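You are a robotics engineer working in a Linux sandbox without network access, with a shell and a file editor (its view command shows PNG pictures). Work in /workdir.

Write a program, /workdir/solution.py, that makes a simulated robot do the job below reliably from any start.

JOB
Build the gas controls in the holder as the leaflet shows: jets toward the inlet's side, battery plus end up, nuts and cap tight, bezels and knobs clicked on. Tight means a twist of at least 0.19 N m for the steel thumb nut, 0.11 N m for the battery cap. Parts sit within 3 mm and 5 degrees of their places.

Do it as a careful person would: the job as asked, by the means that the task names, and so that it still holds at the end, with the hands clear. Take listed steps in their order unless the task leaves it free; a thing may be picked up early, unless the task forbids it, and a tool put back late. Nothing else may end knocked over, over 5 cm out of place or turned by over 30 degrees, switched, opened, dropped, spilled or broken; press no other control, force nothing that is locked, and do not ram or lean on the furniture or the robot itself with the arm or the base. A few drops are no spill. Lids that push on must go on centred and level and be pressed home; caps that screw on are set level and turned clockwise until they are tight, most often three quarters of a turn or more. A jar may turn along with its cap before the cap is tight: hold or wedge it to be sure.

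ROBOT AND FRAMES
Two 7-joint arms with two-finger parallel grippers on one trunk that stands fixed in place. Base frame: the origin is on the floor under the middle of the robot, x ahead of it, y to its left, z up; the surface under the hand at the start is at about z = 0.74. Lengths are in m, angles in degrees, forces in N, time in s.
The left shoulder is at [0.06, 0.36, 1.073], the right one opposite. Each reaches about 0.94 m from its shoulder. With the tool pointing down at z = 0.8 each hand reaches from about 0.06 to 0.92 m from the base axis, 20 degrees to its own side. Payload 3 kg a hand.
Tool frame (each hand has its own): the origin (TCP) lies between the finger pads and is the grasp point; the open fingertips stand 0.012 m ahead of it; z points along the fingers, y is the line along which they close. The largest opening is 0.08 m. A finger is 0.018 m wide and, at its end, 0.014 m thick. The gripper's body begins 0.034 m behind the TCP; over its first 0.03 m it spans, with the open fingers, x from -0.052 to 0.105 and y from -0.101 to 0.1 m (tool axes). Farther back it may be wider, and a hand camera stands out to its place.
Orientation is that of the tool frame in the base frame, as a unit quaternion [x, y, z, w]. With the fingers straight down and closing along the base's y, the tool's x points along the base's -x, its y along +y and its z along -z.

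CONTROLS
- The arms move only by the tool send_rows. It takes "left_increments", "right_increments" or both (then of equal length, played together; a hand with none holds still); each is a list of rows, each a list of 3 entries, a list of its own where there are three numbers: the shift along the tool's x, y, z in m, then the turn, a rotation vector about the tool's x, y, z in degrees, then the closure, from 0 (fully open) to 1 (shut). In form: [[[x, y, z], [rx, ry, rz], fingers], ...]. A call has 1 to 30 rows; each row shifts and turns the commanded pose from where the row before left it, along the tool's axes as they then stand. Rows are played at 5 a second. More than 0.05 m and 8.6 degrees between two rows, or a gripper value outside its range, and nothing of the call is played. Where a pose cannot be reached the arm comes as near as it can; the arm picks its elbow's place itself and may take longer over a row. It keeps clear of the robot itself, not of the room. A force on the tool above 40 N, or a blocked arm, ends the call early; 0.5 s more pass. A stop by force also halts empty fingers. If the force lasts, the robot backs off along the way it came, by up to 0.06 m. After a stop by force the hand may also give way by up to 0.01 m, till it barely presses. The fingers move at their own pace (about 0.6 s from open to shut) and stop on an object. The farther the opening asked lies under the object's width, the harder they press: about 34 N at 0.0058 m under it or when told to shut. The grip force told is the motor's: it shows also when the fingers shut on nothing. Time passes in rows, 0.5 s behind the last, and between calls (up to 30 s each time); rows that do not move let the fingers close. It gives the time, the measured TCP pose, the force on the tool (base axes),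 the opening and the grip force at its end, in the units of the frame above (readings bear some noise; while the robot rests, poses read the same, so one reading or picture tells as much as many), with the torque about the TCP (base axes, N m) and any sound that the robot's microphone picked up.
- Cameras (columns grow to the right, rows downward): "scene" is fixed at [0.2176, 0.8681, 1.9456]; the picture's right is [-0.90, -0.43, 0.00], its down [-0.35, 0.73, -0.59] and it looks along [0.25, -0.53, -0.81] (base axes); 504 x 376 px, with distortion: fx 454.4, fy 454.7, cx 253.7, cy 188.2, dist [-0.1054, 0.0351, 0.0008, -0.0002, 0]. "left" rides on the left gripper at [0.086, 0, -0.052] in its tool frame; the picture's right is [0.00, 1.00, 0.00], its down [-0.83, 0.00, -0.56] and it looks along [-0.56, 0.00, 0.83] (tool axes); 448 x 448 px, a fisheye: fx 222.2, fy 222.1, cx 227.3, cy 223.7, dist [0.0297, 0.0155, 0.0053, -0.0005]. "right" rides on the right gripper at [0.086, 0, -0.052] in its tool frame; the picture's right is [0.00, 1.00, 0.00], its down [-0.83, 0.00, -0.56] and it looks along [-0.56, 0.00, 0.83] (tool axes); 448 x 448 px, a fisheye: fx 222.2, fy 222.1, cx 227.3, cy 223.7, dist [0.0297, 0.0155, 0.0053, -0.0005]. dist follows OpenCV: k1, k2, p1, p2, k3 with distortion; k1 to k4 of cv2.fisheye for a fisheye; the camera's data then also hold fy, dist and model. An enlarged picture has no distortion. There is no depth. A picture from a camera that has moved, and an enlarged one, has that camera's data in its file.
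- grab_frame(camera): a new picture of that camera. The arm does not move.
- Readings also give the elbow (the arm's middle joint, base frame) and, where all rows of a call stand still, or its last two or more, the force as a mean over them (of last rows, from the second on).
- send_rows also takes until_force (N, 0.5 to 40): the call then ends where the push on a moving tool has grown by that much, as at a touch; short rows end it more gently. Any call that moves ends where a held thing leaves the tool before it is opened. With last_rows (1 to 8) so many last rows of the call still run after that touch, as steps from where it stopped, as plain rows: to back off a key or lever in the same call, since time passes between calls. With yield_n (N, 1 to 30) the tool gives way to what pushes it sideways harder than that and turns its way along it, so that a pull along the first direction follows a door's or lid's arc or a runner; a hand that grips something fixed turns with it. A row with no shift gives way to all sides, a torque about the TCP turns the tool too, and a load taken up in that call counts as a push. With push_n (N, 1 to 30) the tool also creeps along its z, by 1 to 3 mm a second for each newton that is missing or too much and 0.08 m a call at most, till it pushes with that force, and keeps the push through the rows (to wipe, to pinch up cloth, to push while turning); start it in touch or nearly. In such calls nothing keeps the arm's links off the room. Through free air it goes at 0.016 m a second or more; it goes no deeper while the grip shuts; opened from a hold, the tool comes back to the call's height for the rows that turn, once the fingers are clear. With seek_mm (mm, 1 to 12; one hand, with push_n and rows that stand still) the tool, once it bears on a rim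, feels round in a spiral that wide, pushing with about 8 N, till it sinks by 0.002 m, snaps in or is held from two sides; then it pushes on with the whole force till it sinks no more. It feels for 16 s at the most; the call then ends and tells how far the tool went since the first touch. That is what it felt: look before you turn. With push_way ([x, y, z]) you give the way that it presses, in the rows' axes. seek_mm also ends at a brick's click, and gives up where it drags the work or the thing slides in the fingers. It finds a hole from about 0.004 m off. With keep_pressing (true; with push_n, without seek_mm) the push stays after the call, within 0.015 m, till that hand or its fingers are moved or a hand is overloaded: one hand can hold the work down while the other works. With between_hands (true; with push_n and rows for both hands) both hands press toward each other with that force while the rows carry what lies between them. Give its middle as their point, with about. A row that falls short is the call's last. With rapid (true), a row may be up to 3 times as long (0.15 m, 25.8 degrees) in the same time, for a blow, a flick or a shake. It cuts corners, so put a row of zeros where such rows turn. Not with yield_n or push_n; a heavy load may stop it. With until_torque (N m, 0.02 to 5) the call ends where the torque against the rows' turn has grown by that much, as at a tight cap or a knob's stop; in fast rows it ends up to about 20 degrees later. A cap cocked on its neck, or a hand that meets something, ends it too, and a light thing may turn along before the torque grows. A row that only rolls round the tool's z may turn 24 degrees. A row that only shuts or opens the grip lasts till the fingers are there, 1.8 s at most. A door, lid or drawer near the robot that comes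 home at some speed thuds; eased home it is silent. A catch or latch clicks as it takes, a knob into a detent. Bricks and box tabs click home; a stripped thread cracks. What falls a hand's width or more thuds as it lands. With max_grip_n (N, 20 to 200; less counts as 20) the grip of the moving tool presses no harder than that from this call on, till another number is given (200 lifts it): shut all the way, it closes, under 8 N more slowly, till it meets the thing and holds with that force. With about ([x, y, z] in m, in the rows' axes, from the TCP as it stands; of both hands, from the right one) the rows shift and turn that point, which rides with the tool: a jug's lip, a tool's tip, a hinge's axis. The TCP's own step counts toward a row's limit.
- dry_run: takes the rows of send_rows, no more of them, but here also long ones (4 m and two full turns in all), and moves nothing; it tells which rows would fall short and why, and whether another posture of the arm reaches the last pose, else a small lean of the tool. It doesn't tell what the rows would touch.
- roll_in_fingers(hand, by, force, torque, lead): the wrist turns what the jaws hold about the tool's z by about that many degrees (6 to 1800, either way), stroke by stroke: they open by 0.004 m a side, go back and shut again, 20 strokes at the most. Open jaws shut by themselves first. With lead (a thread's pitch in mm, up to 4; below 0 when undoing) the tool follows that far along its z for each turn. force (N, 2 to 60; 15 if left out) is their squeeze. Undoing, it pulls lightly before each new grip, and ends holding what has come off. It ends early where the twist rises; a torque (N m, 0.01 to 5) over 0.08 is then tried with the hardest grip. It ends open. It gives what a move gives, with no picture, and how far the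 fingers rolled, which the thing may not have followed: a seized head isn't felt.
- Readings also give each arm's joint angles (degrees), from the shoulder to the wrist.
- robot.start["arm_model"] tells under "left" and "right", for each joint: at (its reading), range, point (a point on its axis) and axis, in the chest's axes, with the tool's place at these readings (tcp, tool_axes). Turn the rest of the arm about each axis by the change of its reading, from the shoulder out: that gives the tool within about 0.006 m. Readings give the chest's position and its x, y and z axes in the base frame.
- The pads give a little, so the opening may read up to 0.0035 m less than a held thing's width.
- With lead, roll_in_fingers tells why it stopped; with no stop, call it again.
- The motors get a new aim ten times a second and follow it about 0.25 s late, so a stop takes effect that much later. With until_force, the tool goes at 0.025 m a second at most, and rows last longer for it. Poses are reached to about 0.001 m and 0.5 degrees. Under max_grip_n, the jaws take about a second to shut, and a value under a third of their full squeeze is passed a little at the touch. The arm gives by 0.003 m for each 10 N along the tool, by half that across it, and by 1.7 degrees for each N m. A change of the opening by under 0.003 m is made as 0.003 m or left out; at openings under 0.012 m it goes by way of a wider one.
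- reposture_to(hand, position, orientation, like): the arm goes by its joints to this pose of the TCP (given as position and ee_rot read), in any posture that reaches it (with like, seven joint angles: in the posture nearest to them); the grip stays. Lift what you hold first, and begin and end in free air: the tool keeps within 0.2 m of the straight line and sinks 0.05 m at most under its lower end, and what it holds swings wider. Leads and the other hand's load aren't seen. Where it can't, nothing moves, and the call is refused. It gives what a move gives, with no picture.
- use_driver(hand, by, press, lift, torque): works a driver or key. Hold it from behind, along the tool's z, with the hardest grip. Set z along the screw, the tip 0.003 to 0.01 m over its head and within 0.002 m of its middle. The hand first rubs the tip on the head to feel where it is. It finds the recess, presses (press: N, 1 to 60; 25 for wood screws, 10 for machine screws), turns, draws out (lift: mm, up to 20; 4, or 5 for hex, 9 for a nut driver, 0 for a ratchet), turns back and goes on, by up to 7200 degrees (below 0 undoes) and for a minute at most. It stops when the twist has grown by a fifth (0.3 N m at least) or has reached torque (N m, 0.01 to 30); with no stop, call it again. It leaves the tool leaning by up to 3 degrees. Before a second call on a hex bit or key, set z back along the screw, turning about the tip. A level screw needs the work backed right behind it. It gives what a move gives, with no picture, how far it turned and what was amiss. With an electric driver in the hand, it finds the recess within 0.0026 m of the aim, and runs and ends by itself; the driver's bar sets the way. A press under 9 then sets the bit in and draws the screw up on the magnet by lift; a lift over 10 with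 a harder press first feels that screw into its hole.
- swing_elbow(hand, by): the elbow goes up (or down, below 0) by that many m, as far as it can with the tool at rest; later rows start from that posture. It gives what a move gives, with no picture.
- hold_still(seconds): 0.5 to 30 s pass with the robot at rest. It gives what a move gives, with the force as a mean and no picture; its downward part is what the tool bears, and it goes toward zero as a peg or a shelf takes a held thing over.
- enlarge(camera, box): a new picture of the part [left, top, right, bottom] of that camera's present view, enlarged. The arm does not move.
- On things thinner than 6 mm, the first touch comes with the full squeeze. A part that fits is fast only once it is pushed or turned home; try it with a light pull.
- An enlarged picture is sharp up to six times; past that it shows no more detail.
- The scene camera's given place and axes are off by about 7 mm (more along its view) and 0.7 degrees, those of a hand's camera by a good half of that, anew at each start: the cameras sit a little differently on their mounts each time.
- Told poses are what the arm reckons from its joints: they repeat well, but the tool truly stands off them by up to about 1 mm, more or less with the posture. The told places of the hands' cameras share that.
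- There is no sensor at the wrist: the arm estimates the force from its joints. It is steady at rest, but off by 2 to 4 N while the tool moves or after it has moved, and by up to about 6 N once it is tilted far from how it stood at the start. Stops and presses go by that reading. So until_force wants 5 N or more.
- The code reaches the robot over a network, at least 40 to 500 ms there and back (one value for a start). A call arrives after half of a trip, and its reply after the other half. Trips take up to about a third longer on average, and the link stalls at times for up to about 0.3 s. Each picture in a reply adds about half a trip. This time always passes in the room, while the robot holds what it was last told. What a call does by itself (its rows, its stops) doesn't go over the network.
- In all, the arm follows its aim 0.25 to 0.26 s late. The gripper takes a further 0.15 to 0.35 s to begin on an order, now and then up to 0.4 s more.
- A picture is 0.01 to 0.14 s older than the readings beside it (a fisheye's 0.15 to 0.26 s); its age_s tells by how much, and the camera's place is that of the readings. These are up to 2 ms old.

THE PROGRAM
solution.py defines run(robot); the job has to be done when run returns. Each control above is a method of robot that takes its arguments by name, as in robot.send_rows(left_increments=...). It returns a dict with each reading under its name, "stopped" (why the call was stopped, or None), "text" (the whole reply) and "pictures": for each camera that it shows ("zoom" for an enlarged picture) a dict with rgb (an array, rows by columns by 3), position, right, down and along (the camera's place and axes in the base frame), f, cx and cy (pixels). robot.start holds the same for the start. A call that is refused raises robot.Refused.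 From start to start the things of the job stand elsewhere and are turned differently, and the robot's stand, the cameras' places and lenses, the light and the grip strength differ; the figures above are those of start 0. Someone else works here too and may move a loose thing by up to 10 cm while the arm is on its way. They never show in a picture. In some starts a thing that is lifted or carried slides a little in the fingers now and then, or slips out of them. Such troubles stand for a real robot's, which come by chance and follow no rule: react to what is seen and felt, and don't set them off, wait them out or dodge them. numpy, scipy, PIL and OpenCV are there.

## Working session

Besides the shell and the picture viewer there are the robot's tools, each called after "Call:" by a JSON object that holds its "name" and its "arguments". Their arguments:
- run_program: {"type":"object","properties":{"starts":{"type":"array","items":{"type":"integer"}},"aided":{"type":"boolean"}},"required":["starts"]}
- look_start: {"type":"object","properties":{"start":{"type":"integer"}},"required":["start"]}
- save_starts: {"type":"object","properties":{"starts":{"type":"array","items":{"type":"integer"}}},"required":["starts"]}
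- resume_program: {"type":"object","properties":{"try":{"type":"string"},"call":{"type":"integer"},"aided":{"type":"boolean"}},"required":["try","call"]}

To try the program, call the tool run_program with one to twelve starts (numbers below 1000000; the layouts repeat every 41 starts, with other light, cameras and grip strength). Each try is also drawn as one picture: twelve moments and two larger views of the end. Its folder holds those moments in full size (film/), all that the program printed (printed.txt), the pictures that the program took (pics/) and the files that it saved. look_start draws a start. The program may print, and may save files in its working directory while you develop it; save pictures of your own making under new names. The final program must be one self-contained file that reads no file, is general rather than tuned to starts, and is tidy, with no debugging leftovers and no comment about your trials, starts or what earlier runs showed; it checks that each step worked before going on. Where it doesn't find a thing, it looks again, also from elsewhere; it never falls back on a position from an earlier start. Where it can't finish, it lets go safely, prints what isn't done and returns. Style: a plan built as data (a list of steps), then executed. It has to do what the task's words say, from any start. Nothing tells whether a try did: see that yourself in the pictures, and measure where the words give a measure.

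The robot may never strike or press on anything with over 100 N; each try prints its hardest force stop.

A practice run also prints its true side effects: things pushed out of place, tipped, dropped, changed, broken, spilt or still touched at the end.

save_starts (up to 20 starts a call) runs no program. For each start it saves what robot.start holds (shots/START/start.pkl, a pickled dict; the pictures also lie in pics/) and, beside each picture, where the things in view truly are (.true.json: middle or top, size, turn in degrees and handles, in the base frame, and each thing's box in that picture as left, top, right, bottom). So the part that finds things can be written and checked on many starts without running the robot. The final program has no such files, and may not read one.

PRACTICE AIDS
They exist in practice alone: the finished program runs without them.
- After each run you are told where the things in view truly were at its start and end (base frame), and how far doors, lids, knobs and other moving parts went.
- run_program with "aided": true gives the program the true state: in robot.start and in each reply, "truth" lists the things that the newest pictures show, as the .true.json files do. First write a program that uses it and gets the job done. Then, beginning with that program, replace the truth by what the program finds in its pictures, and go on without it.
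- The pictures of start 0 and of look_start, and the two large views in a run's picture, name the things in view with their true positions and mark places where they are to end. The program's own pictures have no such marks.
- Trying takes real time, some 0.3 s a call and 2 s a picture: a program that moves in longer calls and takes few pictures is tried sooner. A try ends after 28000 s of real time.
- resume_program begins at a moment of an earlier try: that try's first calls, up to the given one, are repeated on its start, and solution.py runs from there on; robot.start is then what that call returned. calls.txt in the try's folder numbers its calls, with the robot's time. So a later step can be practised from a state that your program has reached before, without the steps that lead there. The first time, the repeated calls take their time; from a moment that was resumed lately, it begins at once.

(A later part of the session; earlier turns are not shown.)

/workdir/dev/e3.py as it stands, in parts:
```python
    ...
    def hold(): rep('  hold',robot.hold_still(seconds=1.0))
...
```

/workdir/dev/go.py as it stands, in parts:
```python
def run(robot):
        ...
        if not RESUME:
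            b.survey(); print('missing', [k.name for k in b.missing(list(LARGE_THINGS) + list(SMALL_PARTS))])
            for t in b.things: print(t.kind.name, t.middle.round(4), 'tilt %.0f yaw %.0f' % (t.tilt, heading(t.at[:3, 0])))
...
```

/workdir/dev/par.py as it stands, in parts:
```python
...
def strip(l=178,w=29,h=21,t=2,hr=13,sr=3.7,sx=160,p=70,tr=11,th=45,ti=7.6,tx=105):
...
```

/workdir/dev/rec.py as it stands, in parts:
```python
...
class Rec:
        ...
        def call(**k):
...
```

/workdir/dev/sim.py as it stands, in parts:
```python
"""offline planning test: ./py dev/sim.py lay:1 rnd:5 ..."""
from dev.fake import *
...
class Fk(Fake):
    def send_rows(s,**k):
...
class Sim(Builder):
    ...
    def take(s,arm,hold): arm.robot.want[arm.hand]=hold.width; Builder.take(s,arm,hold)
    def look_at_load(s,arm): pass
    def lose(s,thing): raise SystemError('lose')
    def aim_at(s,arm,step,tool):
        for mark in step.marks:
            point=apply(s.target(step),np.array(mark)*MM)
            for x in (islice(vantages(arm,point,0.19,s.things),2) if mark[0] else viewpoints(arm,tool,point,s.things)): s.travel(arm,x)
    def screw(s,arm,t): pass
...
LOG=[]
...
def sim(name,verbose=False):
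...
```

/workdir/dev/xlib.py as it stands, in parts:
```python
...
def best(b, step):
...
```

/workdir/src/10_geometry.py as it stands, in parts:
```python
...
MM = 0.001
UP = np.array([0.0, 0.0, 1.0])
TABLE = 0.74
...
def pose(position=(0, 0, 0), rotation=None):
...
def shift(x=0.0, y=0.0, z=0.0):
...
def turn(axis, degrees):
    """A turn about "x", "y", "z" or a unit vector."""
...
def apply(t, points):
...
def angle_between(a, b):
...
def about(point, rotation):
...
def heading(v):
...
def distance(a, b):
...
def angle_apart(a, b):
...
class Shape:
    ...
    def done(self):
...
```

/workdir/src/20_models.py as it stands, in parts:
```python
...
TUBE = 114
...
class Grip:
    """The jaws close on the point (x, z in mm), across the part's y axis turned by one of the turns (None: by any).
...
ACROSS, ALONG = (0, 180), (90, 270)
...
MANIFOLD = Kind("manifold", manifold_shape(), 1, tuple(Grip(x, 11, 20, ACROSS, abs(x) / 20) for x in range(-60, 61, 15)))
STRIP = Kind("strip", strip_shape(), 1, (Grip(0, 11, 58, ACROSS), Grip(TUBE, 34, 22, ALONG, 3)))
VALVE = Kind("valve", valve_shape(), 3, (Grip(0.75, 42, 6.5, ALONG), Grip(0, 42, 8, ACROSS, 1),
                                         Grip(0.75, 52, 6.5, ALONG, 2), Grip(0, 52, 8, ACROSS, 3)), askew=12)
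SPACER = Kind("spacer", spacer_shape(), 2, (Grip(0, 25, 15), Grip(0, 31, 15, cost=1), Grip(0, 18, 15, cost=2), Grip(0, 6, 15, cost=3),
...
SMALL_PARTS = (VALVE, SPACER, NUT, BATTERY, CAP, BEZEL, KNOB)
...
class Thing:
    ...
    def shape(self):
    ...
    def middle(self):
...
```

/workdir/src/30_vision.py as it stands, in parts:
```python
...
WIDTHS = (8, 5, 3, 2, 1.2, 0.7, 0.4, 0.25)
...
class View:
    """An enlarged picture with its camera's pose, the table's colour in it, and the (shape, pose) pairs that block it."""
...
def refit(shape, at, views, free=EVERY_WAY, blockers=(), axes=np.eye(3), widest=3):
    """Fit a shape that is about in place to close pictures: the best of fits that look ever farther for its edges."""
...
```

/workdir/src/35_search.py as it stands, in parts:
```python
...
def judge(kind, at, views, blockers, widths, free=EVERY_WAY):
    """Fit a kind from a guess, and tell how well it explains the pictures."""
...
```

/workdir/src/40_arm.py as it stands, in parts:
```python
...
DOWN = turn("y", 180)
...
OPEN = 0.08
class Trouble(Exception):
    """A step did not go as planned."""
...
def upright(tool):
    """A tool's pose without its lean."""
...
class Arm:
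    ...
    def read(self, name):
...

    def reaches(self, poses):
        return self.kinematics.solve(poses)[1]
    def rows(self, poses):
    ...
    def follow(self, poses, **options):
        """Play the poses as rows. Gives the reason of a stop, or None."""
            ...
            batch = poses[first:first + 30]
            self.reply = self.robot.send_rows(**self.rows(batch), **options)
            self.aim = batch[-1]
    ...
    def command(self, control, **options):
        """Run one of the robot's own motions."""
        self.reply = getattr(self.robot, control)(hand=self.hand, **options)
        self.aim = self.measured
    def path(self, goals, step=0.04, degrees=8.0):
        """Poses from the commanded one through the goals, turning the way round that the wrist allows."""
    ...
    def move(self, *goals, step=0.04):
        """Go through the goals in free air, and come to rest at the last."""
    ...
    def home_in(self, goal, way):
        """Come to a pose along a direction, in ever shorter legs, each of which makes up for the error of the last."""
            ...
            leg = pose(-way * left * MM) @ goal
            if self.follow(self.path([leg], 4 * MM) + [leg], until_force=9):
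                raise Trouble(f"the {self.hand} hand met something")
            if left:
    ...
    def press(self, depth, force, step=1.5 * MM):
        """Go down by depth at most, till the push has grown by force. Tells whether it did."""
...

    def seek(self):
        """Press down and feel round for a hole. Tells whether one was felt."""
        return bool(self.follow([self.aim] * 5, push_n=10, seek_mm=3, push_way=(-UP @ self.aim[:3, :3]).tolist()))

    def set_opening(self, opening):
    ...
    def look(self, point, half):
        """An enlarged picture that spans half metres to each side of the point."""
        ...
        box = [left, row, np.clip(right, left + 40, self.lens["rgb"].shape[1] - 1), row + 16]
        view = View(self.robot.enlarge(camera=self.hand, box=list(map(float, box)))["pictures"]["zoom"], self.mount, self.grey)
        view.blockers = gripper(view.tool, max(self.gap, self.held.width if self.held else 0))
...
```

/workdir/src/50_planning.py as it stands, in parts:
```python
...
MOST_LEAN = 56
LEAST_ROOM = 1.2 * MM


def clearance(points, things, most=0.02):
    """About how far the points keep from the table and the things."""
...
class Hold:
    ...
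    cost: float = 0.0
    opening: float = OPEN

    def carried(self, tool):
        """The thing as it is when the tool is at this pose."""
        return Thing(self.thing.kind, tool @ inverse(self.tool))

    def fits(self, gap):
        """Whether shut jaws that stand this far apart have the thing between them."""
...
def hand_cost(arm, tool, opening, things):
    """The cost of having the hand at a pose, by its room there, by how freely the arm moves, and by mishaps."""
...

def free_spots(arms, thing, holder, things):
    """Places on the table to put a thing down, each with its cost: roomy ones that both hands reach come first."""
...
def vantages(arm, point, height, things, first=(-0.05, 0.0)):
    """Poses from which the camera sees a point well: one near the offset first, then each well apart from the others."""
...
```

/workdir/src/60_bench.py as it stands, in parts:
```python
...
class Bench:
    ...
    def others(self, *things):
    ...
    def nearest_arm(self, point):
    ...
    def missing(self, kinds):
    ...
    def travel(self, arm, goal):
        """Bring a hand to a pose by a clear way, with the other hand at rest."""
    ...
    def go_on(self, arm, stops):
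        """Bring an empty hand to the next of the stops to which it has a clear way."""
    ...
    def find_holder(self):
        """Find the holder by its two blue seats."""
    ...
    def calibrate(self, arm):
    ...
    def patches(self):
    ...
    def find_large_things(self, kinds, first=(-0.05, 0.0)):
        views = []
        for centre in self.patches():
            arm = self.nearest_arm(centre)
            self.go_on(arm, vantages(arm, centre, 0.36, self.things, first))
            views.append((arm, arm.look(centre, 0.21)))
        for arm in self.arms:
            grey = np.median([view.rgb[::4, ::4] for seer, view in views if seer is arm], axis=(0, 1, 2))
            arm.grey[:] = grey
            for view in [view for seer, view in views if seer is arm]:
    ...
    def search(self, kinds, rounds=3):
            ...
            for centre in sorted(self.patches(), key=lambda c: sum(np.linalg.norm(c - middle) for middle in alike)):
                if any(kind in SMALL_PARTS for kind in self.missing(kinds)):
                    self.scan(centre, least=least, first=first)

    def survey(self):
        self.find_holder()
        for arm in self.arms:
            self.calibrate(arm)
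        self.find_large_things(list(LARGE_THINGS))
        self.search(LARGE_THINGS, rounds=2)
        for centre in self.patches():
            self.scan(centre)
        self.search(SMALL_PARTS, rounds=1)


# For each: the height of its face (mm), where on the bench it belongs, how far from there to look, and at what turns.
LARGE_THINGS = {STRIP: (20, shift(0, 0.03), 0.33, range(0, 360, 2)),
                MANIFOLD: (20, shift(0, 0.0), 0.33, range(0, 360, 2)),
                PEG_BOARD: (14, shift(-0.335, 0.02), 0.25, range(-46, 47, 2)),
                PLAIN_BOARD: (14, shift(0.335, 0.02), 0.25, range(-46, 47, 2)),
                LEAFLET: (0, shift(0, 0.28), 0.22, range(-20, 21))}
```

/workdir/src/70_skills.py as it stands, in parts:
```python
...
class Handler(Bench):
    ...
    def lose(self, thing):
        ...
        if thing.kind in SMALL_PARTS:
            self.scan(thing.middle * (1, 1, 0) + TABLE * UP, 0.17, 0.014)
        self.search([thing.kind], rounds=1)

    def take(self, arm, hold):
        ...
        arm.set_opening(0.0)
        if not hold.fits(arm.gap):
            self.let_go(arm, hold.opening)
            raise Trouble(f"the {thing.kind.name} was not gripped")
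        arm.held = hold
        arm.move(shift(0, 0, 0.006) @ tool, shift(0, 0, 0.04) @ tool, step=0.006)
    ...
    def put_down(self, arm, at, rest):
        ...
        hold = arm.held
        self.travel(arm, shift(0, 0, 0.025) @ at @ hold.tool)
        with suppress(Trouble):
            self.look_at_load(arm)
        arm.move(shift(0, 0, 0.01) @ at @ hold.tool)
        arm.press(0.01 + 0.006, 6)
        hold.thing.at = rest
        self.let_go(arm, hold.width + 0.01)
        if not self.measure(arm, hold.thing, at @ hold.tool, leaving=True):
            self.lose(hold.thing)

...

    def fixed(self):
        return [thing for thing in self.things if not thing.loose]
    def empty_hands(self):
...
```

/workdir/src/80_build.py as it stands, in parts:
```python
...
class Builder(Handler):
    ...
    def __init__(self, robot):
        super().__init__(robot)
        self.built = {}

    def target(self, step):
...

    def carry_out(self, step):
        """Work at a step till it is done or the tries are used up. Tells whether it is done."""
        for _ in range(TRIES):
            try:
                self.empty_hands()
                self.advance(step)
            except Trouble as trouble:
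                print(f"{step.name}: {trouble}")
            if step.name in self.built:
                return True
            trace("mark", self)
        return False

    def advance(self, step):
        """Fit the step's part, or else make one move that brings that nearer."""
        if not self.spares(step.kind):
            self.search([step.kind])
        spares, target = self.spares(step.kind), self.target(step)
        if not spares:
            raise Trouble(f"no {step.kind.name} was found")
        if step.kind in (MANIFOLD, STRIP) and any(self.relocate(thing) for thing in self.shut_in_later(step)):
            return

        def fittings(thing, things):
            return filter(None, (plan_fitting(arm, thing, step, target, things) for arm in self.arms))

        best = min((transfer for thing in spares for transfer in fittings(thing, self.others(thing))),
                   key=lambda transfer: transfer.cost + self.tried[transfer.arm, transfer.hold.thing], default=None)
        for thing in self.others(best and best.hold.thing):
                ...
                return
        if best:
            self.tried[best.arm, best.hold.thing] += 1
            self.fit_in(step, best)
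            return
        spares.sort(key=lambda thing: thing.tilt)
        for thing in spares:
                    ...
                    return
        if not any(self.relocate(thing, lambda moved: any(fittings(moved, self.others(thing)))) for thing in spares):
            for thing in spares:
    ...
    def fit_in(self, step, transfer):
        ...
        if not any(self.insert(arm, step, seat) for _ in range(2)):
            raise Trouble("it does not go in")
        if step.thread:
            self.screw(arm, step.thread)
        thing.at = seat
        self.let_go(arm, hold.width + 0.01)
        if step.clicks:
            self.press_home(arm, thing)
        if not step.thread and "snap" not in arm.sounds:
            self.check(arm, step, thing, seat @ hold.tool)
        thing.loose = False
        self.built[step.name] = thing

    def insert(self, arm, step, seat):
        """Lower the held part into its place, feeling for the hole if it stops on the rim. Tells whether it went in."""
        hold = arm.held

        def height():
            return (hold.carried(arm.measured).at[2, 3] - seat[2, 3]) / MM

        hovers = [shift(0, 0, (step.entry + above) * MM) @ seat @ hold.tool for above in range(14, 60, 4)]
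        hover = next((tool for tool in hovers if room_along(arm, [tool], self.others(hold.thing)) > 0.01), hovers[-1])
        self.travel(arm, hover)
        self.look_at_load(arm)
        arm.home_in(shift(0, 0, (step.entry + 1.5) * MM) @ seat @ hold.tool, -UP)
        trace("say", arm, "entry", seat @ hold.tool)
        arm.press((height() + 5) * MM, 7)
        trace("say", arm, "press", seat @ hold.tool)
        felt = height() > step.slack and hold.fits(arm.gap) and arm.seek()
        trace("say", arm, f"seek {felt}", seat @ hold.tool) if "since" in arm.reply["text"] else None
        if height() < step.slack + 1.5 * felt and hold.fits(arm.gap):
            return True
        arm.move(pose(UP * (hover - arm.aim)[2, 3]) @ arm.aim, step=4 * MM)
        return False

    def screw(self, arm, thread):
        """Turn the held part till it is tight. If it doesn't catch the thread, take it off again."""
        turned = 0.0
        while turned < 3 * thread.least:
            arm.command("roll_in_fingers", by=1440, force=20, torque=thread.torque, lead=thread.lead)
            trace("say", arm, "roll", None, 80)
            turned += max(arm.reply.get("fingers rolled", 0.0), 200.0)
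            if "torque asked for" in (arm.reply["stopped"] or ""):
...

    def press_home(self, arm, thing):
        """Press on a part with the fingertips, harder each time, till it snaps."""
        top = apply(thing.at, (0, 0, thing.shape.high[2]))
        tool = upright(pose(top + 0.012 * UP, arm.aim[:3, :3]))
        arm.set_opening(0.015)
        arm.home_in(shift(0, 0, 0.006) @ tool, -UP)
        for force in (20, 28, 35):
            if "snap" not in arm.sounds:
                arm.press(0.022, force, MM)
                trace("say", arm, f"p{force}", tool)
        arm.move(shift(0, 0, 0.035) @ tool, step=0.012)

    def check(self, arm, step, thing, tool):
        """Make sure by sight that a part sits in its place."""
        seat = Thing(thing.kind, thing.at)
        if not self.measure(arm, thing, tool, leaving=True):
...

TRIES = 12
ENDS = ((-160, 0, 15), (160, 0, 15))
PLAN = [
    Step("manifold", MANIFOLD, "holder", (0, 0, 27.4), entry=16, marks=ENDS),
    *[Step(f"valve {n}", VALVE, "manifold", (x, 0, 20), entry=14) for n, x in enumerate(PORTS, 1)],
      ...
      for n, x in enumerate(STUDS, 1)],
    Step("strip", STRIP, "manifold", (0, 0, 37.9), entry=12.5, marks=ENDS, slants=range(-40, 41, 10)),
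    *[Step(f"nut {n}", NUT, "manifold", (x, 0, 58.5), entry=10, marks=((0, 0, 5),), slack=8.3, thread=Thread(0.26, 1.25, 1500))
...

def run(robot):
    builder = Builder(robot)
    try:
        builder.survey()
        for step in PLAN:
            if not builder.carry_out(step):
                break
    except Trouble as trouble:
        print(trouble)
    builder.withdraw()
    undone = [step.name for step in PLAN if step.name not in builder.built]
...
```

Call:
{"name": "run_program", "arguments": {"starts": [26,27]}}

```text
start 26: the program ran to its end; ended at 90 s after 47 calls; force stops 0; side effects: cf strip is still touched; picture: runs/021_start26/film.png
truly, at the start (base frame, m): gas manifold middle [0.691, -0.013, 0.774], turned -90.0 degrees; control strip middle [0.778, -0.015, 0.762], turned -93.0 degrees; gas valve middle [0.496, 0.282, 0.779], turned -11.0 degrees; gas valve middle [0.625, 0.479, 0.779], turned 124.0 degrees; gas valve middle [0.565, -0.068, 0.791], turned -172.0 degrees; white spacer middle [0.541, 0.35, 0.758], turned 95.0 degrees; white spacer middle [0.501, 0.362, 0.758], turned 49.0 degrees; teal battery middle [0.394, -0.215, 0.765], turned 57.0 degrees; black bezel middle [0.697, -0.249, 0.761], turned 74.0 degrees; small silver knob middle [0.623, -0.15, 0.765], turned -76.0 degrees; black bezel middle [0.784, -0.281, 0.747], turned 81.0 degrees; small silver knob middle [0.772, -0.445, 0.762], turned -105.0 degrees; black bezel middle [0.595, -0.513, 0.747], turned -120.0 degrees; small silver knob middle [0.698, -0.486, 0.753], turned 127.0 degrees; steel thumb nut middle [0.851, 0.305, 0.761], turned 81.0 degrees; steel thumb nut middle [0.555, 0.071, 0.759], turned -58.0 degrees
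truly, at the end (base frame, m): gas manifold middle [0.691, -0.013, 0.774], turned -90.0 degrees; control strip middle [0.783, -0.017, 0.792], turned -97.0 degrees; gas valve middle [0.496, 0.282, 0.779], turned -11.0 degrees; gas valve middle [0.625, 0.479, 0.779], turned 124.0 degrees; gas valve middle [0.565, -0.068, 0.791], turned -172.0 degrees; white spacer middle [0.541, 0.35, 0.758], turned 95.0 degrees; white spacer middle [0.501, 0.362, 0.758], turned 49.0 degrees; teal battery middle [0.394, -0.215, 0.765], turned 57.0 degrees; black bezel middle [0.697, -0.249, 0.761], turned 74.0 degrees; small silver knob middle [0.623, -0.15, 0.765], turned -76.0 degrees; black bezel middle [0.784, -0.281, 0.747], turned 81.0 degrees; small silver knob middle [0.772, -0.445, 0.762], turned -105.0 degrees; black bezel middle [0.595, -0.513, 0.747], turned -120.0 degrees; small silver knob middle [0.698, -0.486, 0.753], turned 127.0 degrees; steel thumb nut middle [0.851, 0.305, 0.761], turned 81.0 degrees; steel thumb nut middle [0.555, 0.071, 0.759], turned -58.0 degrees
off 25 0.0
5 measure strip [ 0.7767 -0.014   0.7633] tilt 0.8 sup 0.63 like 0.96 [0.34 0.38 1.24] mm [0.73 0.22 0.12] deg
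9 grasp right err [ 0.67 -0.43  0.  ] mm [-0.02  0.11  0.26] deg
14 load gap 21.8 sup 0.58 d [0.75 1.05 0.17] [ 0.36  0.17 -0.53]
14 held at  F [ 0.7  0.3 -2.7] T [-0.25  0.12 -0.05] gap 0.0218 []
18 load gap 21.8 sup 0.58 d [1.13 0.42 0.83] [ 0.15  0.66 -0.55]
22 load gap 21.8 sup 0.63 d [ 0.28 -0.01  0.06] [ 0.    0.09 -0.14]
30 measure strip [ 0.7763 -0.0138  0.7633] tilt 0.6 sup 0.61 like 0.96 [-0.05 -0.45  0.23] mm [0.57 0.19 0.16] deg
off 50 0.0
34 measure strip [ 0.7762 -0.0141  0.7635] tilt 1.2 sup 0.61 like 0.95 [0.19 0.15 0.34] mm [1.12 0.32 0.19] deg
38 grasp right err [-0.36  0.38 -0.69] mm [-0.01 -0.26 -0.11] deg
43 load gap 21.2 sup 0.56 d [-3.4  -4.74  3.5 ] [ 17.73 -12.     2.08]
43 held at  F [ 1.2  1.2 -1.9] T [-0.38  0.23 -0.02] gap 0.0212 []
47 load gap 21.2 sup 0.55 d [ 0.45  0.58 -1.57] [-0.4  -0.62 -0.36]
Traceback (most recent call last):
  File "solution.py", line 1422, in travel
    arm.move(*plan_route(arm, goal, self.others(arm.held and arm.held.thing)))
              ~~~~~~~~~~^^^^^^^^^^^^^^^^^^^^^^^^^^^^^^^^^^^^^^^^^^^^^^^^^^^^^
  File "solution.py", line 1352, in plan_route
    raise Trouble(f"no clear way for the {arm.hand} hand")
<run_path>.Trouble: no clear way for the right hand

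start 27: the program ran to its end; ended at 39 s after 27 calls; force stops 0; side effects: none; picture: runs/021_start27/film.png
truly, at the start (base frame, m): gas manifold middle [0.535, 0.16, 0.774], turned 99.0 degrees; control strip middle [0.876, 0.053, 0.762], turned -88.0 degrees; gas valve middle [0.776, 0.247, 0.779], turned 102.0 degrees; gas valve middle [0.813, 0.579, 0.779], turned 35.0 degrees; gas valve middle [0.938, 0.336, 0.779], turned -178.0 degrees; white spacer middle [0.644, 0.231, 0.758], turned -38.0 degrees; white spacer middle [0.805, 0.353, 0.772], turned -110.0 degrees; teal battery middle [0.77, -0.122, 0.765], turned -49.0 degrees; black bezel middle [0.75, -0.368, 0.761], turned 120.0 degrees; small silver knob middle [0.79, -0.05, 0.753], turned 60.0 degrees; black bezel middle [0.64, -0.052, 0.75], turned -32.0 degrees; small silver knob middle [0.926, -0.241, 0.753], turned -150.0 degrees; black bezel middle [0.584, -0.253, 0.747], turned -44.0 degrees; small silver knob middle [0.667, -0.366, 0.767], turned 143.0 degrees; steel thumb nut middle [0.613, 0.499, 0.747], turned -47.0 degrees; steel thumb nut middle [0.742, 0.067, 0.747], turned -178.0 degrees
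truly, at the end (base frame, m): gas manifold middle [0.535, 0.16, 0.774], turned 99.0 degrees; control strip middle [0.866, 0.053, 0.762], turned -90.0 degrees; gas valve middle [0.776, 0.247, 0.779], turned 102.0 degrees; gas valve middle [0.813, 0.579, 0.779], turned 35.0 degrees; gas valve middle [0.938, 0.336, 0.779], turned -178.0 degrees; white spacer middle [0.644, 0.231, 0.758], turned -38.0 degrees; white spacer middle [0.805, 0.353, 0.772], turned -110.0 degrees; teal battery middle [0.77, -0.122, 0.765], turned -49.0 degrees; black bezel middle [0.75, -0.368, 0.761], turned 120.0 degrees; small silver knob middle [0.79, -0.05, 0.753], turned 60.0 degrees; black bezel middle [0.64, -0.052, 0.75], turned -32.0 degrees; small silver knob middle [0.926, -0.241, 0.753], turned -150.0 degrees; black bezel middle [0.584, -0.253, 0.747], turned -44.0 degrees; small silver knob middle [0.667, -0.366, 0.767], turned 143.0 degrees; steel thumb nut middle [0.613, 0.499, 0.747], turned -47.0 degrees; steel thumb nut middle [0.742, 0.067, 0.747], turned -178.0 degrees
0.30938843722378395 19.999999999999993 [ 0.8691 -0.1067  0.7789]
5 measure strip [0.8742 0.0535 0.7624] tilt 0.4 sup 0.63 like 0.97 [ 0.26 -1.11  1.64] mm [0.05 0.37 0.53] deg
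7 touch at [ 1.15 -0.04 -3.38] F [ 0.1 -0.6  0.2] T [-0.06 -0.22  0.25] gap 0.0 ['stop 7 (right hand): for']
8 drag at [-11.55  -0.04  -3.38] F [4.4 1.  8.2] T [0.13 0.12 0.1 ] gap 0.0 []
14 measure strip [0.8695 0.053  0.7626] tilt 0.4 sup 0.63 like 0.97 [ 0.11 -5.16  0.59] mm [ 0.17  0.37 -1.01] deg
0.24857870860166797 14.999999999999996 [ 0.8603 -0.1074  0.7805]
18 measure strip [0.8701 0.0533 0.762 ] tilt 0.9 sup 0.70 like 0.97 [-0.61  0.55 -0.21] mm [0.72 0.46 0.26] deg
20 touch at [-0.07 -0.73 -5.34] F [0.3 0.9 1.8] T [-0.28  0.15  0.1 ] gap 0.0 ['stop 8 (right hand): for']
21 drag at [-9.57 -0.03 -5.24] F [ 6.7  0.6 15. ] T [-0.01  0.21  0.08] gap 0.0 []
27 measure strip [0.865  0.0531 0.7622] tilt 0.6 sup 0.74 like 0.96 [-0.33 -5.33  0.62] mm [ 0.49  0.37 -0.98] deg
```

```bash
cd /workdir
cat > sub.py <<'E'
def sub(f,a,b,n=1):
    f=f if '/' in f else __import__('glob').glob(f'/workdir/src/{f}*.py')[0]
    s=open(f).read(); assert s.count(a)==n,(f,s.count(a),a); open(f,'w').write(s.replace(a,b))
E
python3 - <<'E'
from sub import sub
sub('40','''            if self.follow(self.path([leg], 4 * MM) + [leg], until_force=9):
                raise''','''            if self.follow(self.path([leg], 4 * MM) + [leg], until_force=9) or "leant on" in self.reply["text"]:
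                self.mishaps.append(goal)
                raise''')
sub('50','''def free_spots(''','''def plan_pulling(arms, strip, things):
    """An arm, and a pose just over the strip's near edge from which its shut fingertips can pull it nearer, or None."""
    options, near_side = [], -np.sign(strip.at[0, 1])
    for arm, x in product(arms, (160, 70, 0, -70, -160)):
        spot = apply(strip.at, np.array((x, 20 * near_side, 20.6)) * MM)
        for yaw, lean in product(heading(spot - arm.kinematics.shoulder) + np.array((0, -15, 15)), (0, 10, 20, 30)):
            tool = pose(spot + 0.02 * UP) @ turn("z", yaw) @ turn("y", -lean) @ DOWN
            options.append((abs(x - 160) / 50 + lean / 25, arm, tool))
    for _, arm, tool in sorted(options, key=lambda option: option[0]):
        if all(hand_cost(arm, shift(-by) @ tool, 0.0, [*things, strip]) < 2 for by in (0, PULL)):
            return arm, tool
    return None


def free_spots(''')
sub('50','''LEAST_ROOM = 1.2 * MM
''','''LEAST_ROOM = 1.2 * MM
PULL = 0.045
''')
sub('70','''    def fixed(self):''','''    def pull_nearer(self, strip):
        """Make one move toward having the strip nearer to the robot. Tells whether one was found."""
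        swept = np.vstack([strip.skin - (by, 0, 0) for by in np.linspace(0, PULL, 4)])
        swept = swept[swept[:, 2] > TABLE + 8 * MM]
        in_the_way = [thing for thing in self.others(strip) if thing.loose and clearance(swept, [thing]) < 6 * MM]
        plan = plan_pulling(self.arms, strip, self.others(strip))
        if in_the_way or not plan:
            near = [thing for thing in self.others(strip) if thing.loose and clearance(swept, [thing], 0.06) < 0.05]
            return any(self.relocate(thing) for thing in in_the_way or near)
        arm, tool = plan
        expected = strip.at
        trace("pull", tool[:3, 3], angle_between(tool[:3, 2], -UP))
        if self.measure(arm, strip, tool) and distance(strip.at, expected) < 6 * MM:
            arm.set_opening(0.0)
            arm.home_in(tool, tool[:3, 2])
            arm.press(0.016, 6)
            arm.bear_down([shift(-by) @ arm.aim for by in np.arange(0, PULL, 3 * MM)], 10)
            trace("say", arm, "pulled", tool)
            arm.move(shift(0, 0, 0.04) @ arm.aim, step=0.01)
        self.lose(strip)
        return True

    def fixed(self):''')
sub('40','''    def seek(self):
        """Press down and feel round for a hole. Tells whether one was felt."""
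        return bool(self.follow([self.aim] * 5, push_n=10, seek_mm=3, push_way=(-UP @ self.aim[:3, :3]).tolist()))
''','''    def bear_down(self, poses, force, **options):
        """Keep pushing down with a force while the poses are played."""
        return self.follow(poses, push_n=force, push_way=(-UP @ self.aim[:3, :3]).tolist(), **options)

    def seek(self):
        """Press down and feel round for a hole. Tells whether one was felt."""
        return bool(self.bear_down([self.aim] * 5, 10, seek_mm=3))
''')
sub('80','''        if not any(self.relocate(thing, lambda moved''','''        if step.kind is STRIP and spares[0].at[0, 3] > 0.76 and self.pull_nearer(spares[0]):
            return
        if not any(self.relocate(thing, lambda moved''')
sub('80','slants=range(-40, 41, 10)),','slants=SLANTS),')
sub('80','entry=16, marks=ENDS),','entry=16, marks=ENDS, slants=SLANTS),')
sub('80','''ENDS = (''','''SLANTS = (-20, -10, 0, 10, 20)
ENDS = (''')
sub('80','''        if best:
            self.tried[best.arm, best.hold.thing] += 1
            self.fit_in(step, best)
            return
''','''        if best:
            return self.fit_in(step, best)
''')
sub('80','key=lambda transfer: transfer.cost + self.tried[transfer.arm, transfer.hold.thing], default=None)','key=lambda transfer: transfer.cost, default=None)')
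sub('80','''            raise Trouble("it does not go in")''','''            arm.mishaps.append(transfer.tool)
            raise Trouble("it does not go in")''')
sub('70','''        if not hold.fits(arm.gap):
            self.let_go(arm, hold.opening)
''','''        if not hold.fits(arm.gap):
            arm.mishaps.append(tool)
            self.let_go(arm, hold.opening)
''')
sub('20','Grip(TUBE, 34, 22, ALONG, 3)))','Grip(TUBE, 34, 22, ALONG, 3),\n                                         Grip(TUBE, 34, 22, (75, 105, 255, 285), 4)))')
E
sed -n '/def empty_hands/,$p' src/70_skills.py
```

```text
    def empty_hands(self):
        """After trouble: put back what a hand still holds, and look for what it has lost."""
        for arm in [arm for arm in self.arms if arm.held]:
            hold = arm.held
            arm.set_opening(0.0)
            if hold.fits(arm.gap):
                self.put_down(arm, hold.thing.at, hold.thing.at)
            else:
                hold.thing.at, arm.held = hold.carried(arm.measured).at, None
                self.lose(hold.thing)

    def withdraw(self):
        """Put down whatever is still held, and take both hands clear of the table."""
        with suppress(Trouble):
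            self.empty_hands()
        for arm in self.arms:
            with suppress(Trouble):
                if arm.held:
                    arm.press(headroom(arm, arm.aim) + 0.005, 6, 4 * MM)
                    self.let_go(arm, arm.held.width + 0.01)
                arm.opening = OPEN
                self.travel(arm, arm.rest)


def trace(*_):
    pass
```

```bash
cd /workdir && python3 - <<'E'
from sub import sub
# --- refusals become trouble
sub('40','''    def reaches(self, poses):''','''    def call(self, control, **arguments):
        try:
            return getattr(self.robot, control)(**arguments)
        except self.robot.Refused as refusal:
            raise Trouble(f"{control} was refused: {refusal}") from refusal

    def reaches(self, poses):''')
sub('40','self.robot.send_rows(**self.rows(batch), **options)','self.call("send_rows", **self.rows(batch), **options)')
sub('40','getattr(self.robot, control)(hand=self.hand, **options)','self.call(control, hand=self.hand, **options)')
sub('40','View(self.robot.enlarge(camera=self.hand, box=list(map(float, box)))["pictures"]["zoom"], self.mount, self.grey)','View(self.call("enlarge", camera=self.hand, box=list(map(float, box)))["pictures"]["zoom"], self.mount, self.grey)')
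# --- survey
sub('60','''            arm = self.nearest_arm(centre)
            self.go_on(arm, vantages(arm, centre, 0.36, self.things, first))
            views.append((arm, arm.look(centre, 0.21)))
        for arm in self.arms:
''','''            arm = self.nearest_arm(centre)
            with suppress(Trouble):
                self.go_on(arm, vantages(arm, centre, 0.36, self.things, first))
                views.append((arm, arm.look(centre, 0.21)))
        for arm in {seer for seer, _ in views}:
''')
sub('60','''                if any(kind in SMALL_PARTS for kind in self.missing(kinds)):
                    self.scan(centre, least=least, first=first)
''','''                with suppress(Trouble):
                    if any(kind in SMALL_PARTS for kind in self.missing(kinds)):
                        self.scan(centre, least=least, first=first)
''')
sub('60','''        for centre in self.patches():
            self.scan(centre)
''','''        for centre in self.patches():
            with suppress(Trouble):
                self.scan(centre)
''')
sub('60','''    def survey(self):
        self.find_holder()
''','''    def survey(self):
        self.things = []
        self.find_holder()
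''')
# --- putting down
sub('50','''    opening: float = OPEN

''','''    opening: float = OPEN

    def __post_init__(self):
        self.as_taken = self.tool

''')
sub('70','''        self.travel(arm, shift(0, 0, 0.025) @ at @ hold.tool)
        with suppress(Trouble):
            self.look_at_load(arm)
        arm.move(shift(0, 0, 0.01) @ at @ hold.tool)
        arm.press(0.01 + 0.006, 6)
        hold.thing.at = rest
        self.let_go(arm, hold.width + 0.01)
        if not self.measure(arm, hold.thing, at @ hold.tool, leaving=True):
''','''        self.travel(arm, shift(0, 0, 0.03) @ at @ hold.as_taken)
        with suppress(Trouble):
            self.look_at_load(arm)
            self.travel(arm, shift(0, 0, 0.012) @ at @ hold.tool)
        arm.press(hold.carried(arm.aim).middle[2] - Thing(hold.thing.kind, at).middle[2] + 0.006, 6)
        tool, hold.thing.at = arm.aim, rest
        self.let_go(arm, hold.width + 0.01)
        if not self.measure(arm, hold.thing, tool, leaving=True):
''')
sub('70','''            self.scan(thing.middle * (1, 1, 0) + TABLE * UP, 0.17, 0.014)
''','''            with suppress(Trouble):
                self.scan(thing.middle * (1, 1, 0) + TABLE * UP, 0.17, 0.014)
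''')
s=open('src/80_build.py').read()
a=s.index('    def carry_out'); b=s.index('        if step.kind in (MANIFOLD, STRIP) and any')
s=s[:a]+'''    def carry_out(self, step):
        """Work at a step till it is done, its part is not to be found, or the tries are used up. Tells whether it is done."""
        self.step = step
        for _ in range(TRIES):
            try:
                self.empty_hands()
                if not self.spares(step.kind):
                    self.search([step.kind])
                if not self.spares(step.kind):
                    print(f"{step.name}: no {step.kind.name} was found")
                    return False
                self.advance(step)
            except Trouble as trouble:
                print(f"{step.name}: {trouble}")
            if step.name in self.built:
                return True
            trace("mark", self)
        return False

    def advance(self, step):
        """Fit the step's part, or else make one move that brings that nearer."""
        spares, target = self.spares(step.kind), self.target(step)
        for thing in spares:
            if self.sits(step, thing):
                return self.finish(step, thing)
'''+s[b:]
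a=s.index('        if step.thread:\n            self.screw'); b=s.index('    def insert(')
s=s[:a]+'''        if step.thread:
            self.screw(arm, step.thread)
        thing.at = seat
        if step.thread:
            self.count_in(step, thing)
        self.let_go(arm, hold.width + 0.01)
        if step.clicks and self.press_home(arm, thing):
            self.count_in(step, thing)
        elif not step.thread and not self.measure(arm, thing, seat @ hold.tool, leaving=True):
            self.lose(thing)

    def sits(self, step, thing):
        """Whether a part that needs no screwing lies in its place, if not yet clicked home."""
        seat = Thing(thing.kind, self.target(step))
        off = thing.middle - seat.middle
        off[2] -= np.clip(off[2], 0, step.slack * MM * step.clicks)
        turned = angle_apart(thing.at, seat.at) if thing.kind.keyed else thing.tilt
        return not step.thread and np.linalg.norm(off) < 3 * MM and turned < 6

    def finish(self, step, thing):
        """Count a part that sits in its place as built in, once it is pressed home if it clicks."""
        seat = Thing(thing.kind, self.target(step))
        trace("placed", step, seat.at, thing)
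        thing.at = pose(thing.middle - seat.middle) @ seat.at
        if step.clicks:
            arm = self.nearest_arm(thing.middle)
            overs = [pose(thing.middle + 0.06 * UP) @ turn("z", yaw) @ DOWN for yaw in (0, 90, -90)]
            self.travel(arm, min(overs, key=lambda tool: hand_cost(arm, shift(0, 0, -0.035) @ tool, 0.015, self.others(thing))))
            self.press_home(arm, thing)
        self.count_in(step, thing)

    def count_in(self, step, thing):
        thing.loose = False
        self.built[step.name] = thing

    def lose(self, thing):
        """A part that is lost near its place may have fallen into it, so look there first."""
        step, others = self.step, self.others(thing)
        seat = Thing(step.kind, self.target(step))
        if thing.kind is step.kind and np.linalg.norm((thing.middle - seat.middle)[:2]) < 0.03:
            arm = self.nearest_arm(seat.middle)
            arm.opening = OPEN
            stops = islice(vantages(arm, seat.middle, 0.17, self.things), 2)
            views = self.views_from(arm, stops, seat.middle, min(seat.shape.radius + 0.015, 0.13))
            fits = [refit(seat.shape, shift(0, 0, height * MM) @ seat.at, views, blockers=others, widest=5)[0]
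                    for height in {0, min(step.slack, 6), min(step.entry, 12)}]
            match = max((judge(step.kind, at, views, others, WIDTHS[-2:]) for at in fits), key=lambda m: m.support + m.likeness)
            trace("measure", thing, match, views)
            if match.support + match.likeness > 1.25:
                thing.at = match.thing.at
                return
        super().lose(thing)

'''+s[b:]
a=s.index('    def press_home'); b=s.index('TRIES = 12')
s=s[:a]+'''    def press_home(self, arm, thing):
        """Press on a part with the fingertips, harder each time, till it snaps. Tells whether it did."""
        top = apply(thing.at, (0, 0, thing.shape.high[2]))
        tool = upright(pose(top + 0.012 * UP, arm.aim[:3, :3]))
        arm.set_opening(0.015)
        arm.home_in(shift(0, 0, 0.007) @ tool, -UP)
        for force in (20, 28, 35):
            if "snap" not in arm.sounds:
                arm.press(0.022, force, MM)
                trace("say", arm, f"p{force}", tool)
        arm.move(shift(0, 0, 0.035) @ tool, step=0.012)
        return "snap" in arm.sounds


'''+s[b:]
s=s.replace('TRIES = 12','TRIES = 16').replace('''        self.built = {}
''','''        self.built, self.step = {}, PLAN[0]
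''')
s=s.replace('''        if step.thread:
            self.screw(arm, step.thread)
        thing.at = seat
        if step.thread:
            self.count_in(step, thing)
''','''        if step.thread:
            self.screw(arm, step.thread)
            self.count_in(step, thing)
        thing.at = seat
''')
a=s.index('def run(robot)')
s=s[:a]+'''def run(robot):
    builder = Builder(robot)
    if any(builder.survey() for _ in range(3)):
        for step in PLAN:
            if not builder.carry_out(step):
                break
    builder.withdraw()
    undone = [step.name for step in PLAN if step.name not in builder.built]
    print("Not done: " + ", ".join(undone) if undone else "The gas controls are built.")
'''
open('src/80_build.py','w').write(s)
s=open('src/60_bench.py').read()
a=s.index('    def survey'); b=s.index('# For each: the height')
s=s[:a]+'''    def survey(self):
        """Find the holder, set the cameras right by it, and list what is on the table. Tells whether the first two worked."""
        self.things = []
        try:
            self.find_holder()
            for arm in self.arms:
                self.calibrate(arm)
        except Trouble as trouble:
            print(trouble)
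            return False
        self.find_large_things(list(LARGE_THINGS))
        self.search(LARGE_THINGS, rounds=2)
        for centre in self.patches():
            with suppress(Trouble):
                self.scan(centre)
        self.search(SMALL_PARTS, rounds=1)
        return True


'''+s[b:]
open('src/60_bench.py','w').write(s)
sub('dev/sim.py',"""    def lose(s,thing): raise SystemError('lose')
""","""    def lose(s,thing):
        if thing.kind is not STRIP or s.pulls>3: raise SystemError('lose')
        s.pulls+=1; thing.at=shift(-0.03)@about(thing.middle,turn('z',-5*np.sign(-thing.at[1,0])))@thing.at; LOG.append('R pulled')
    pulls=0
""")
sub('dev/sim.py',"""    def look_at_load(s,arm): pass
""","""    def look_at_load(s,arm): pass
    def count_in(s,step,thing): Builder.count_in(s,step,thing)
""")
E
sed -i '/def count_in(s,step,thing): Builder/d' dev/sim.py; ./build && (./py dev/sim.py lay:1 > /tmp/s1.txt 2>&1 & ./py dev/sim.py lay:27 > /tmp/s2.txt 2>&1; wait); cat /tmp/s1.txt /tmp/s2.txt /tmp/sim_lay1.txt; grep -v "^  [vnbkc]" /tmp/sim_lay27.txt
```

```text
2031 solution.py
lay:1 ok reloc 6 rows 3249 93s 
lay:27 ok reloc 7 rows 3464 122s 
R cap r c4.7 from [ 0.739 -0.034  0.758] t29 z15 sl-30 lean 1 -> [ 0.48 -0.05  0.76] t16 lean 14 [33s]
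R knob l c1.3 from [0.674 0.132 0.765] t0 z18 sl0 lean 0 -> [0.48 0.1  0.75] t0 lean 0 [55s]
  manifold l c2.1 from [0.803 0.061 0.773] t0 z16 sl0 lean 0 -> [0.7  0.09 0.8 ] t0 lean 0 [58s]
  valve 1 l c0.3 from [0.863 0.336 0.778] t0 z42 sl0 lean 0 -> [0.7  0.19 0.81] t0 lean 0 [59s]
R valve l c3.5 from [0.885 0.43  0.778] t0 z42 sl-20 lean 20 -> [ 0.57 -0.02  0.78] t0 lean 20 [60s]
  valve 2 r c0.7 from [ 0.569 -0.024  0.778] t0 z42 sl0 lean 0 -> [0.7  0.11 0.81] t0 lean 0 [60s]
R valve r c11.5 from [0.6   0.254 0.752] t90 z52 sl-45 lean 45 -> [ 0.57 -0.02  0.78] t0 lean 45 [62s]
  valve 3 r c0.2 from [ 0.569 -0.024  0.778] t0 z42 sl0 lean 0 -> [0.7  0.03 0.81] t0 lean 0 [63s]
  spacer 1 l c1.0 from [0.625 0.402 0.758] t0 z25 sl0 lean 0 -> [0.69 0.25 0.8 ] t0 lean 0 [64s]
  spacer 2 l c0.8 from [0.585 0.292 0.758] t0 z25 sl0 lean 0 -> [ 0.69 -0.07  0.8 ] t0 lean 0 [65s]
R pulled
  strip r c4.4 from [0.86  0.067 0.761] t0 z37 sl-20 lean 20 -> [0.69 0.09 0.83] t0 lean 20 [68s]
  nut 1 l c2.5 from [0.661 0.49  0.762] t0 z15 sl0 lean 0 -> [0.69 0.25 0.83] t0 lean 0 [72s]
  nut 2 l c2.4 from [0.747 0.523 0.762] t0 z15 sl0 lean 0 -> [ 0.69 -0.07  0.83] t0 lean 0 [74s]
  battery r c1.0 from [ 0.51  -0.323  0.765] t0 z45 sl0 lean 0 -> [ 0.69 -0.03  0.83] t0 lean 0 [75s]
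  cap r c1.5 from [ 0.473 -0.054  0.753] t0 z15 sl0 lean 0 -> [ 0.69 -0.03  0.85] t0 lean 0 [76s]
  bezel 1 l c4.8 from [0.596 0.076 0.747] t0 z16 sl0 lean 0 -> [0.69 0.19 0.83] t0 lean 0 [78s]
  bezel 2 r c4.6 from [ 0.594 -0.17   0.747] t0 z16 sl0 lean 0 -> [0.69 0.11 0.83] t0 lean 0 [81s]
R bezel r c6.9 from [ 0.912 -0.277  0.761] t0 z16 sl20 lean 20 -> [ 0.48 -0.08  0.75] t0 lean 20 [85s]
  bezel 3 r c4.7 from [ 0.479 -0.084  0.747] t0 z16 sl0 lean 0 -> [0.69 0.03 0.83] t0 lean 0 [89s]
  knob 1 l c0.6 from [0.479 0.095 0.753] t0 z18 sl0 lean 0 -> [0.69 0.19 0.85] t0 lean 0 [90s]
  knob 2 r c0.7 from [ 0.829 -0.182  0.767] t0 z18 sl0 lean 0 -> [0.69 0.11 0.85] t0 lean 0 [90s]
  knob 3 r c1.1 from [ 0.604 -0.245  0.753] t0 z18 sl0 lean 0 -> [0.69 0.03 0.85] t0 lean 0 [92s]
R nut l c3.0 from [0.742 0.067 0.747] t0 z15 sl0 lean 0 -> [ 0.48 -0.14  0.75] t0 lean 0 [25s]
R bezel r c5.2 from [ 0.64  -0.052  0.75 ] t17 z16 sl0 lean 17 -> [ 0.48 -0.05  0.75] t0 lean 0 [50s]
  manifold l c2.5 from [0.534 0.161 0.772] t0 z16 sl0 lean 0 -> [0.7  0.09 0.8 ] t0 lean 0 [62s]
R valve l c4.7 from [0.938 0.336 0.778] t0 z45 sl30 lean 30 -> [0.48 0.1  0.78] t0 lean 30 [67s]
  spacer 1 l c1.1 from [0.805 0.353 0.772] t0 z25 sl0 lean 0 -> [0.69 0.25 0.8 ] t0 lean 0 [72s]
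  spacer 2 l c2.1 from [0.644 0.231 0.758] t0 z28 sl0 lean 0 -> [ 0.69 -0.07  0.8 ] t0 lean 0 [74s]
R knob r c1.3 from [ 0.79  -0.05   0.753] t0 z18 sl0 lean 0 -> [0.48 0.1  0.75] t0 lean 0 [85s]
R pulled
  strip r c4.4 from [0.845 0.054 0.761] t0 z37 sl-20 lean 20 -> [0.69 0.09 0.83] t0 lean 20 [93s]
R cap r c4.3 from [ 0.887 -0.35   0.753] t0 z18 sl-10 lean 10 -> [0.57 0.01 0.75] t0 lean 10 [104s]
R knob r c4.8 from [ 0.926 -0.241  0.753] t0 z20 sl30 lean 30 -> [ 0.48 -0.08  0.75] t0 lean 30 [120s]
```

```bash
cd /workdir && cat dev/top.py | head -30; ./py dev/top.py rnd21; cp v/a.png v/b.png; ./py dev/top.py rnd23; ./py - <<'E'
import cv2,numpy as np
a=cv2.imread('v/b.png');b=cv2.imread('v/a.png'); im=np.vstack([a,b]); cv2.imwrite('v/a.png',cv2.resize(im,None,fx=0.8,fy=0.8,interpolation=cv2.INTER_AREA))
E
```

```text
from dv import *
def top(T,px=0.0012,box=(0.28,1.1,-0.66,0.72),hands=()):
    im=np.full((int((box[1]-box[0])/px),int((box[3]-box[2])/px),3),90,np.uint8)
    P=lambda p:np.c_[(box[3]-p[:,1])/px,(box[1]-p[:,0])/px].astype(np.int32)
    col={'wood':(120,170,210),'white':(240,240,240),'brass':(0,160,220),'steel':(200,200,200),'dark':(50,50,50),'black':(10,10,10),'teal':(160,130,0),'red':(0,0,220),'blue':(200,50,0),'copper':(50,100,200)}
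    for t in T:
        for c,_ in t.shape.solids:
            h=cv2.convexHull(P(apply(t.at,c))); cv2.fillPoly(im,[h],col[t.shape.paints[0]]); cv2.polylines(im,[h],True,(0,0,0),1)
    for tool,op in hands:
        for sh,at in [*gripper(tool,op),(WRIST,tool)]:
            for c,_ in sh.solids[:2]: cv2.polylines(im,[cv2.convexHull(P(apply(at,c)))],True,(0,255,0),1)
    return im
def loadfail(n):
    T,b,s=pickle.load(open(f'/tmp/fail_{n}.pkl','rb')); return [Thing(KINDS[k],at,l) for k,at,l in T],b,s
if __name__=='__main__':
    cv2.imwrite('v/a.png',mont([label(top(loadfail(n)[0],0.002),n) for n in sys.argv[1:]],min(3,len(sys.argv)-1)))
```

View /workdir/v/a.png

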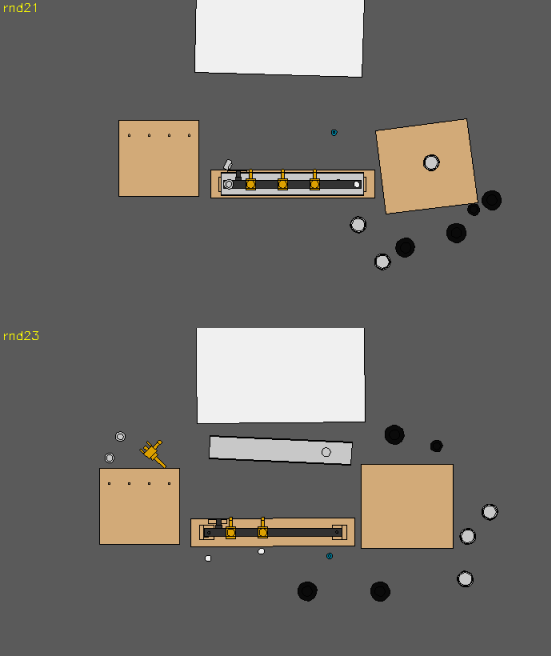

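```bash
cd /workdir && python3 - <<'E'
from sub import sub
sub('20','Grip(0, 52, 8, ACROSS, 3)), askew=12)','Grip(0, 52, 8, ACROSS, 3),\n                                         Grip(0, -5, 29.2, ACROSS, 9), Grip(0, 10, 23.4, ALONG, 9)), askew=12)')
sub('dev/go.py',"            b.survey(); print(","            assert b.survey(); print(")
E
./py dev/sim.py rnd:23; head -8 /tmp/sim_rnd23.txt; ./mkgo
```

```text
rnd:23 ok reloc 4 rows 3106 64s 
  manifold r c2.0 from [0.691 0.045 0.773] t0 z16 sl0 lean 0 -> [0.6  0.04 0.8 ] t0 lean 0 [6s]
  valve 1 l c0.9 from [0.547 0.305 0.778] t0 z42 sl0 lean 0 -> [0.6  0.14 0.81] t0 lean 0 [7s]
R valve l c1.3 from [0.885 0.418 0.778] t0 z42 sl-10 lean 10 -> [0.38 0.11 0.78] t0 lean 10 [8s]
  valve 2 l c0.5 from [0.379 0.107 0.778] t0 z42 sl0 lean 0 -> [0.6  0.06 0.81] t0 lean 0 [9s]
R valve l c10.7 from [0.787 0.326 0.752] t90 z-5 sl90 lean 0 -> [0.37 0.12 0.75] t90 lean 0 [12s]
R valve r c10.0 from [0.369 0.117 0.752] t90 z52 sl-45 lean 45 -> [0.38 0.17 0.78] t0 lean 45 [14s]
  valve 3 l c0.9 from [0.378 0.167 0.778] t0 z42 sl0 lean 0 -> [ 0.6  -0.02  0.81] t0 lean 0 [15s]
  spacer 1 r c0.6 from [0.524 0.199 0.758] t0 z25 sl0 lean 0 -> [0.59 0.2  0.8 ] t0 lean 0 [19s]
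2166 solution.py
```

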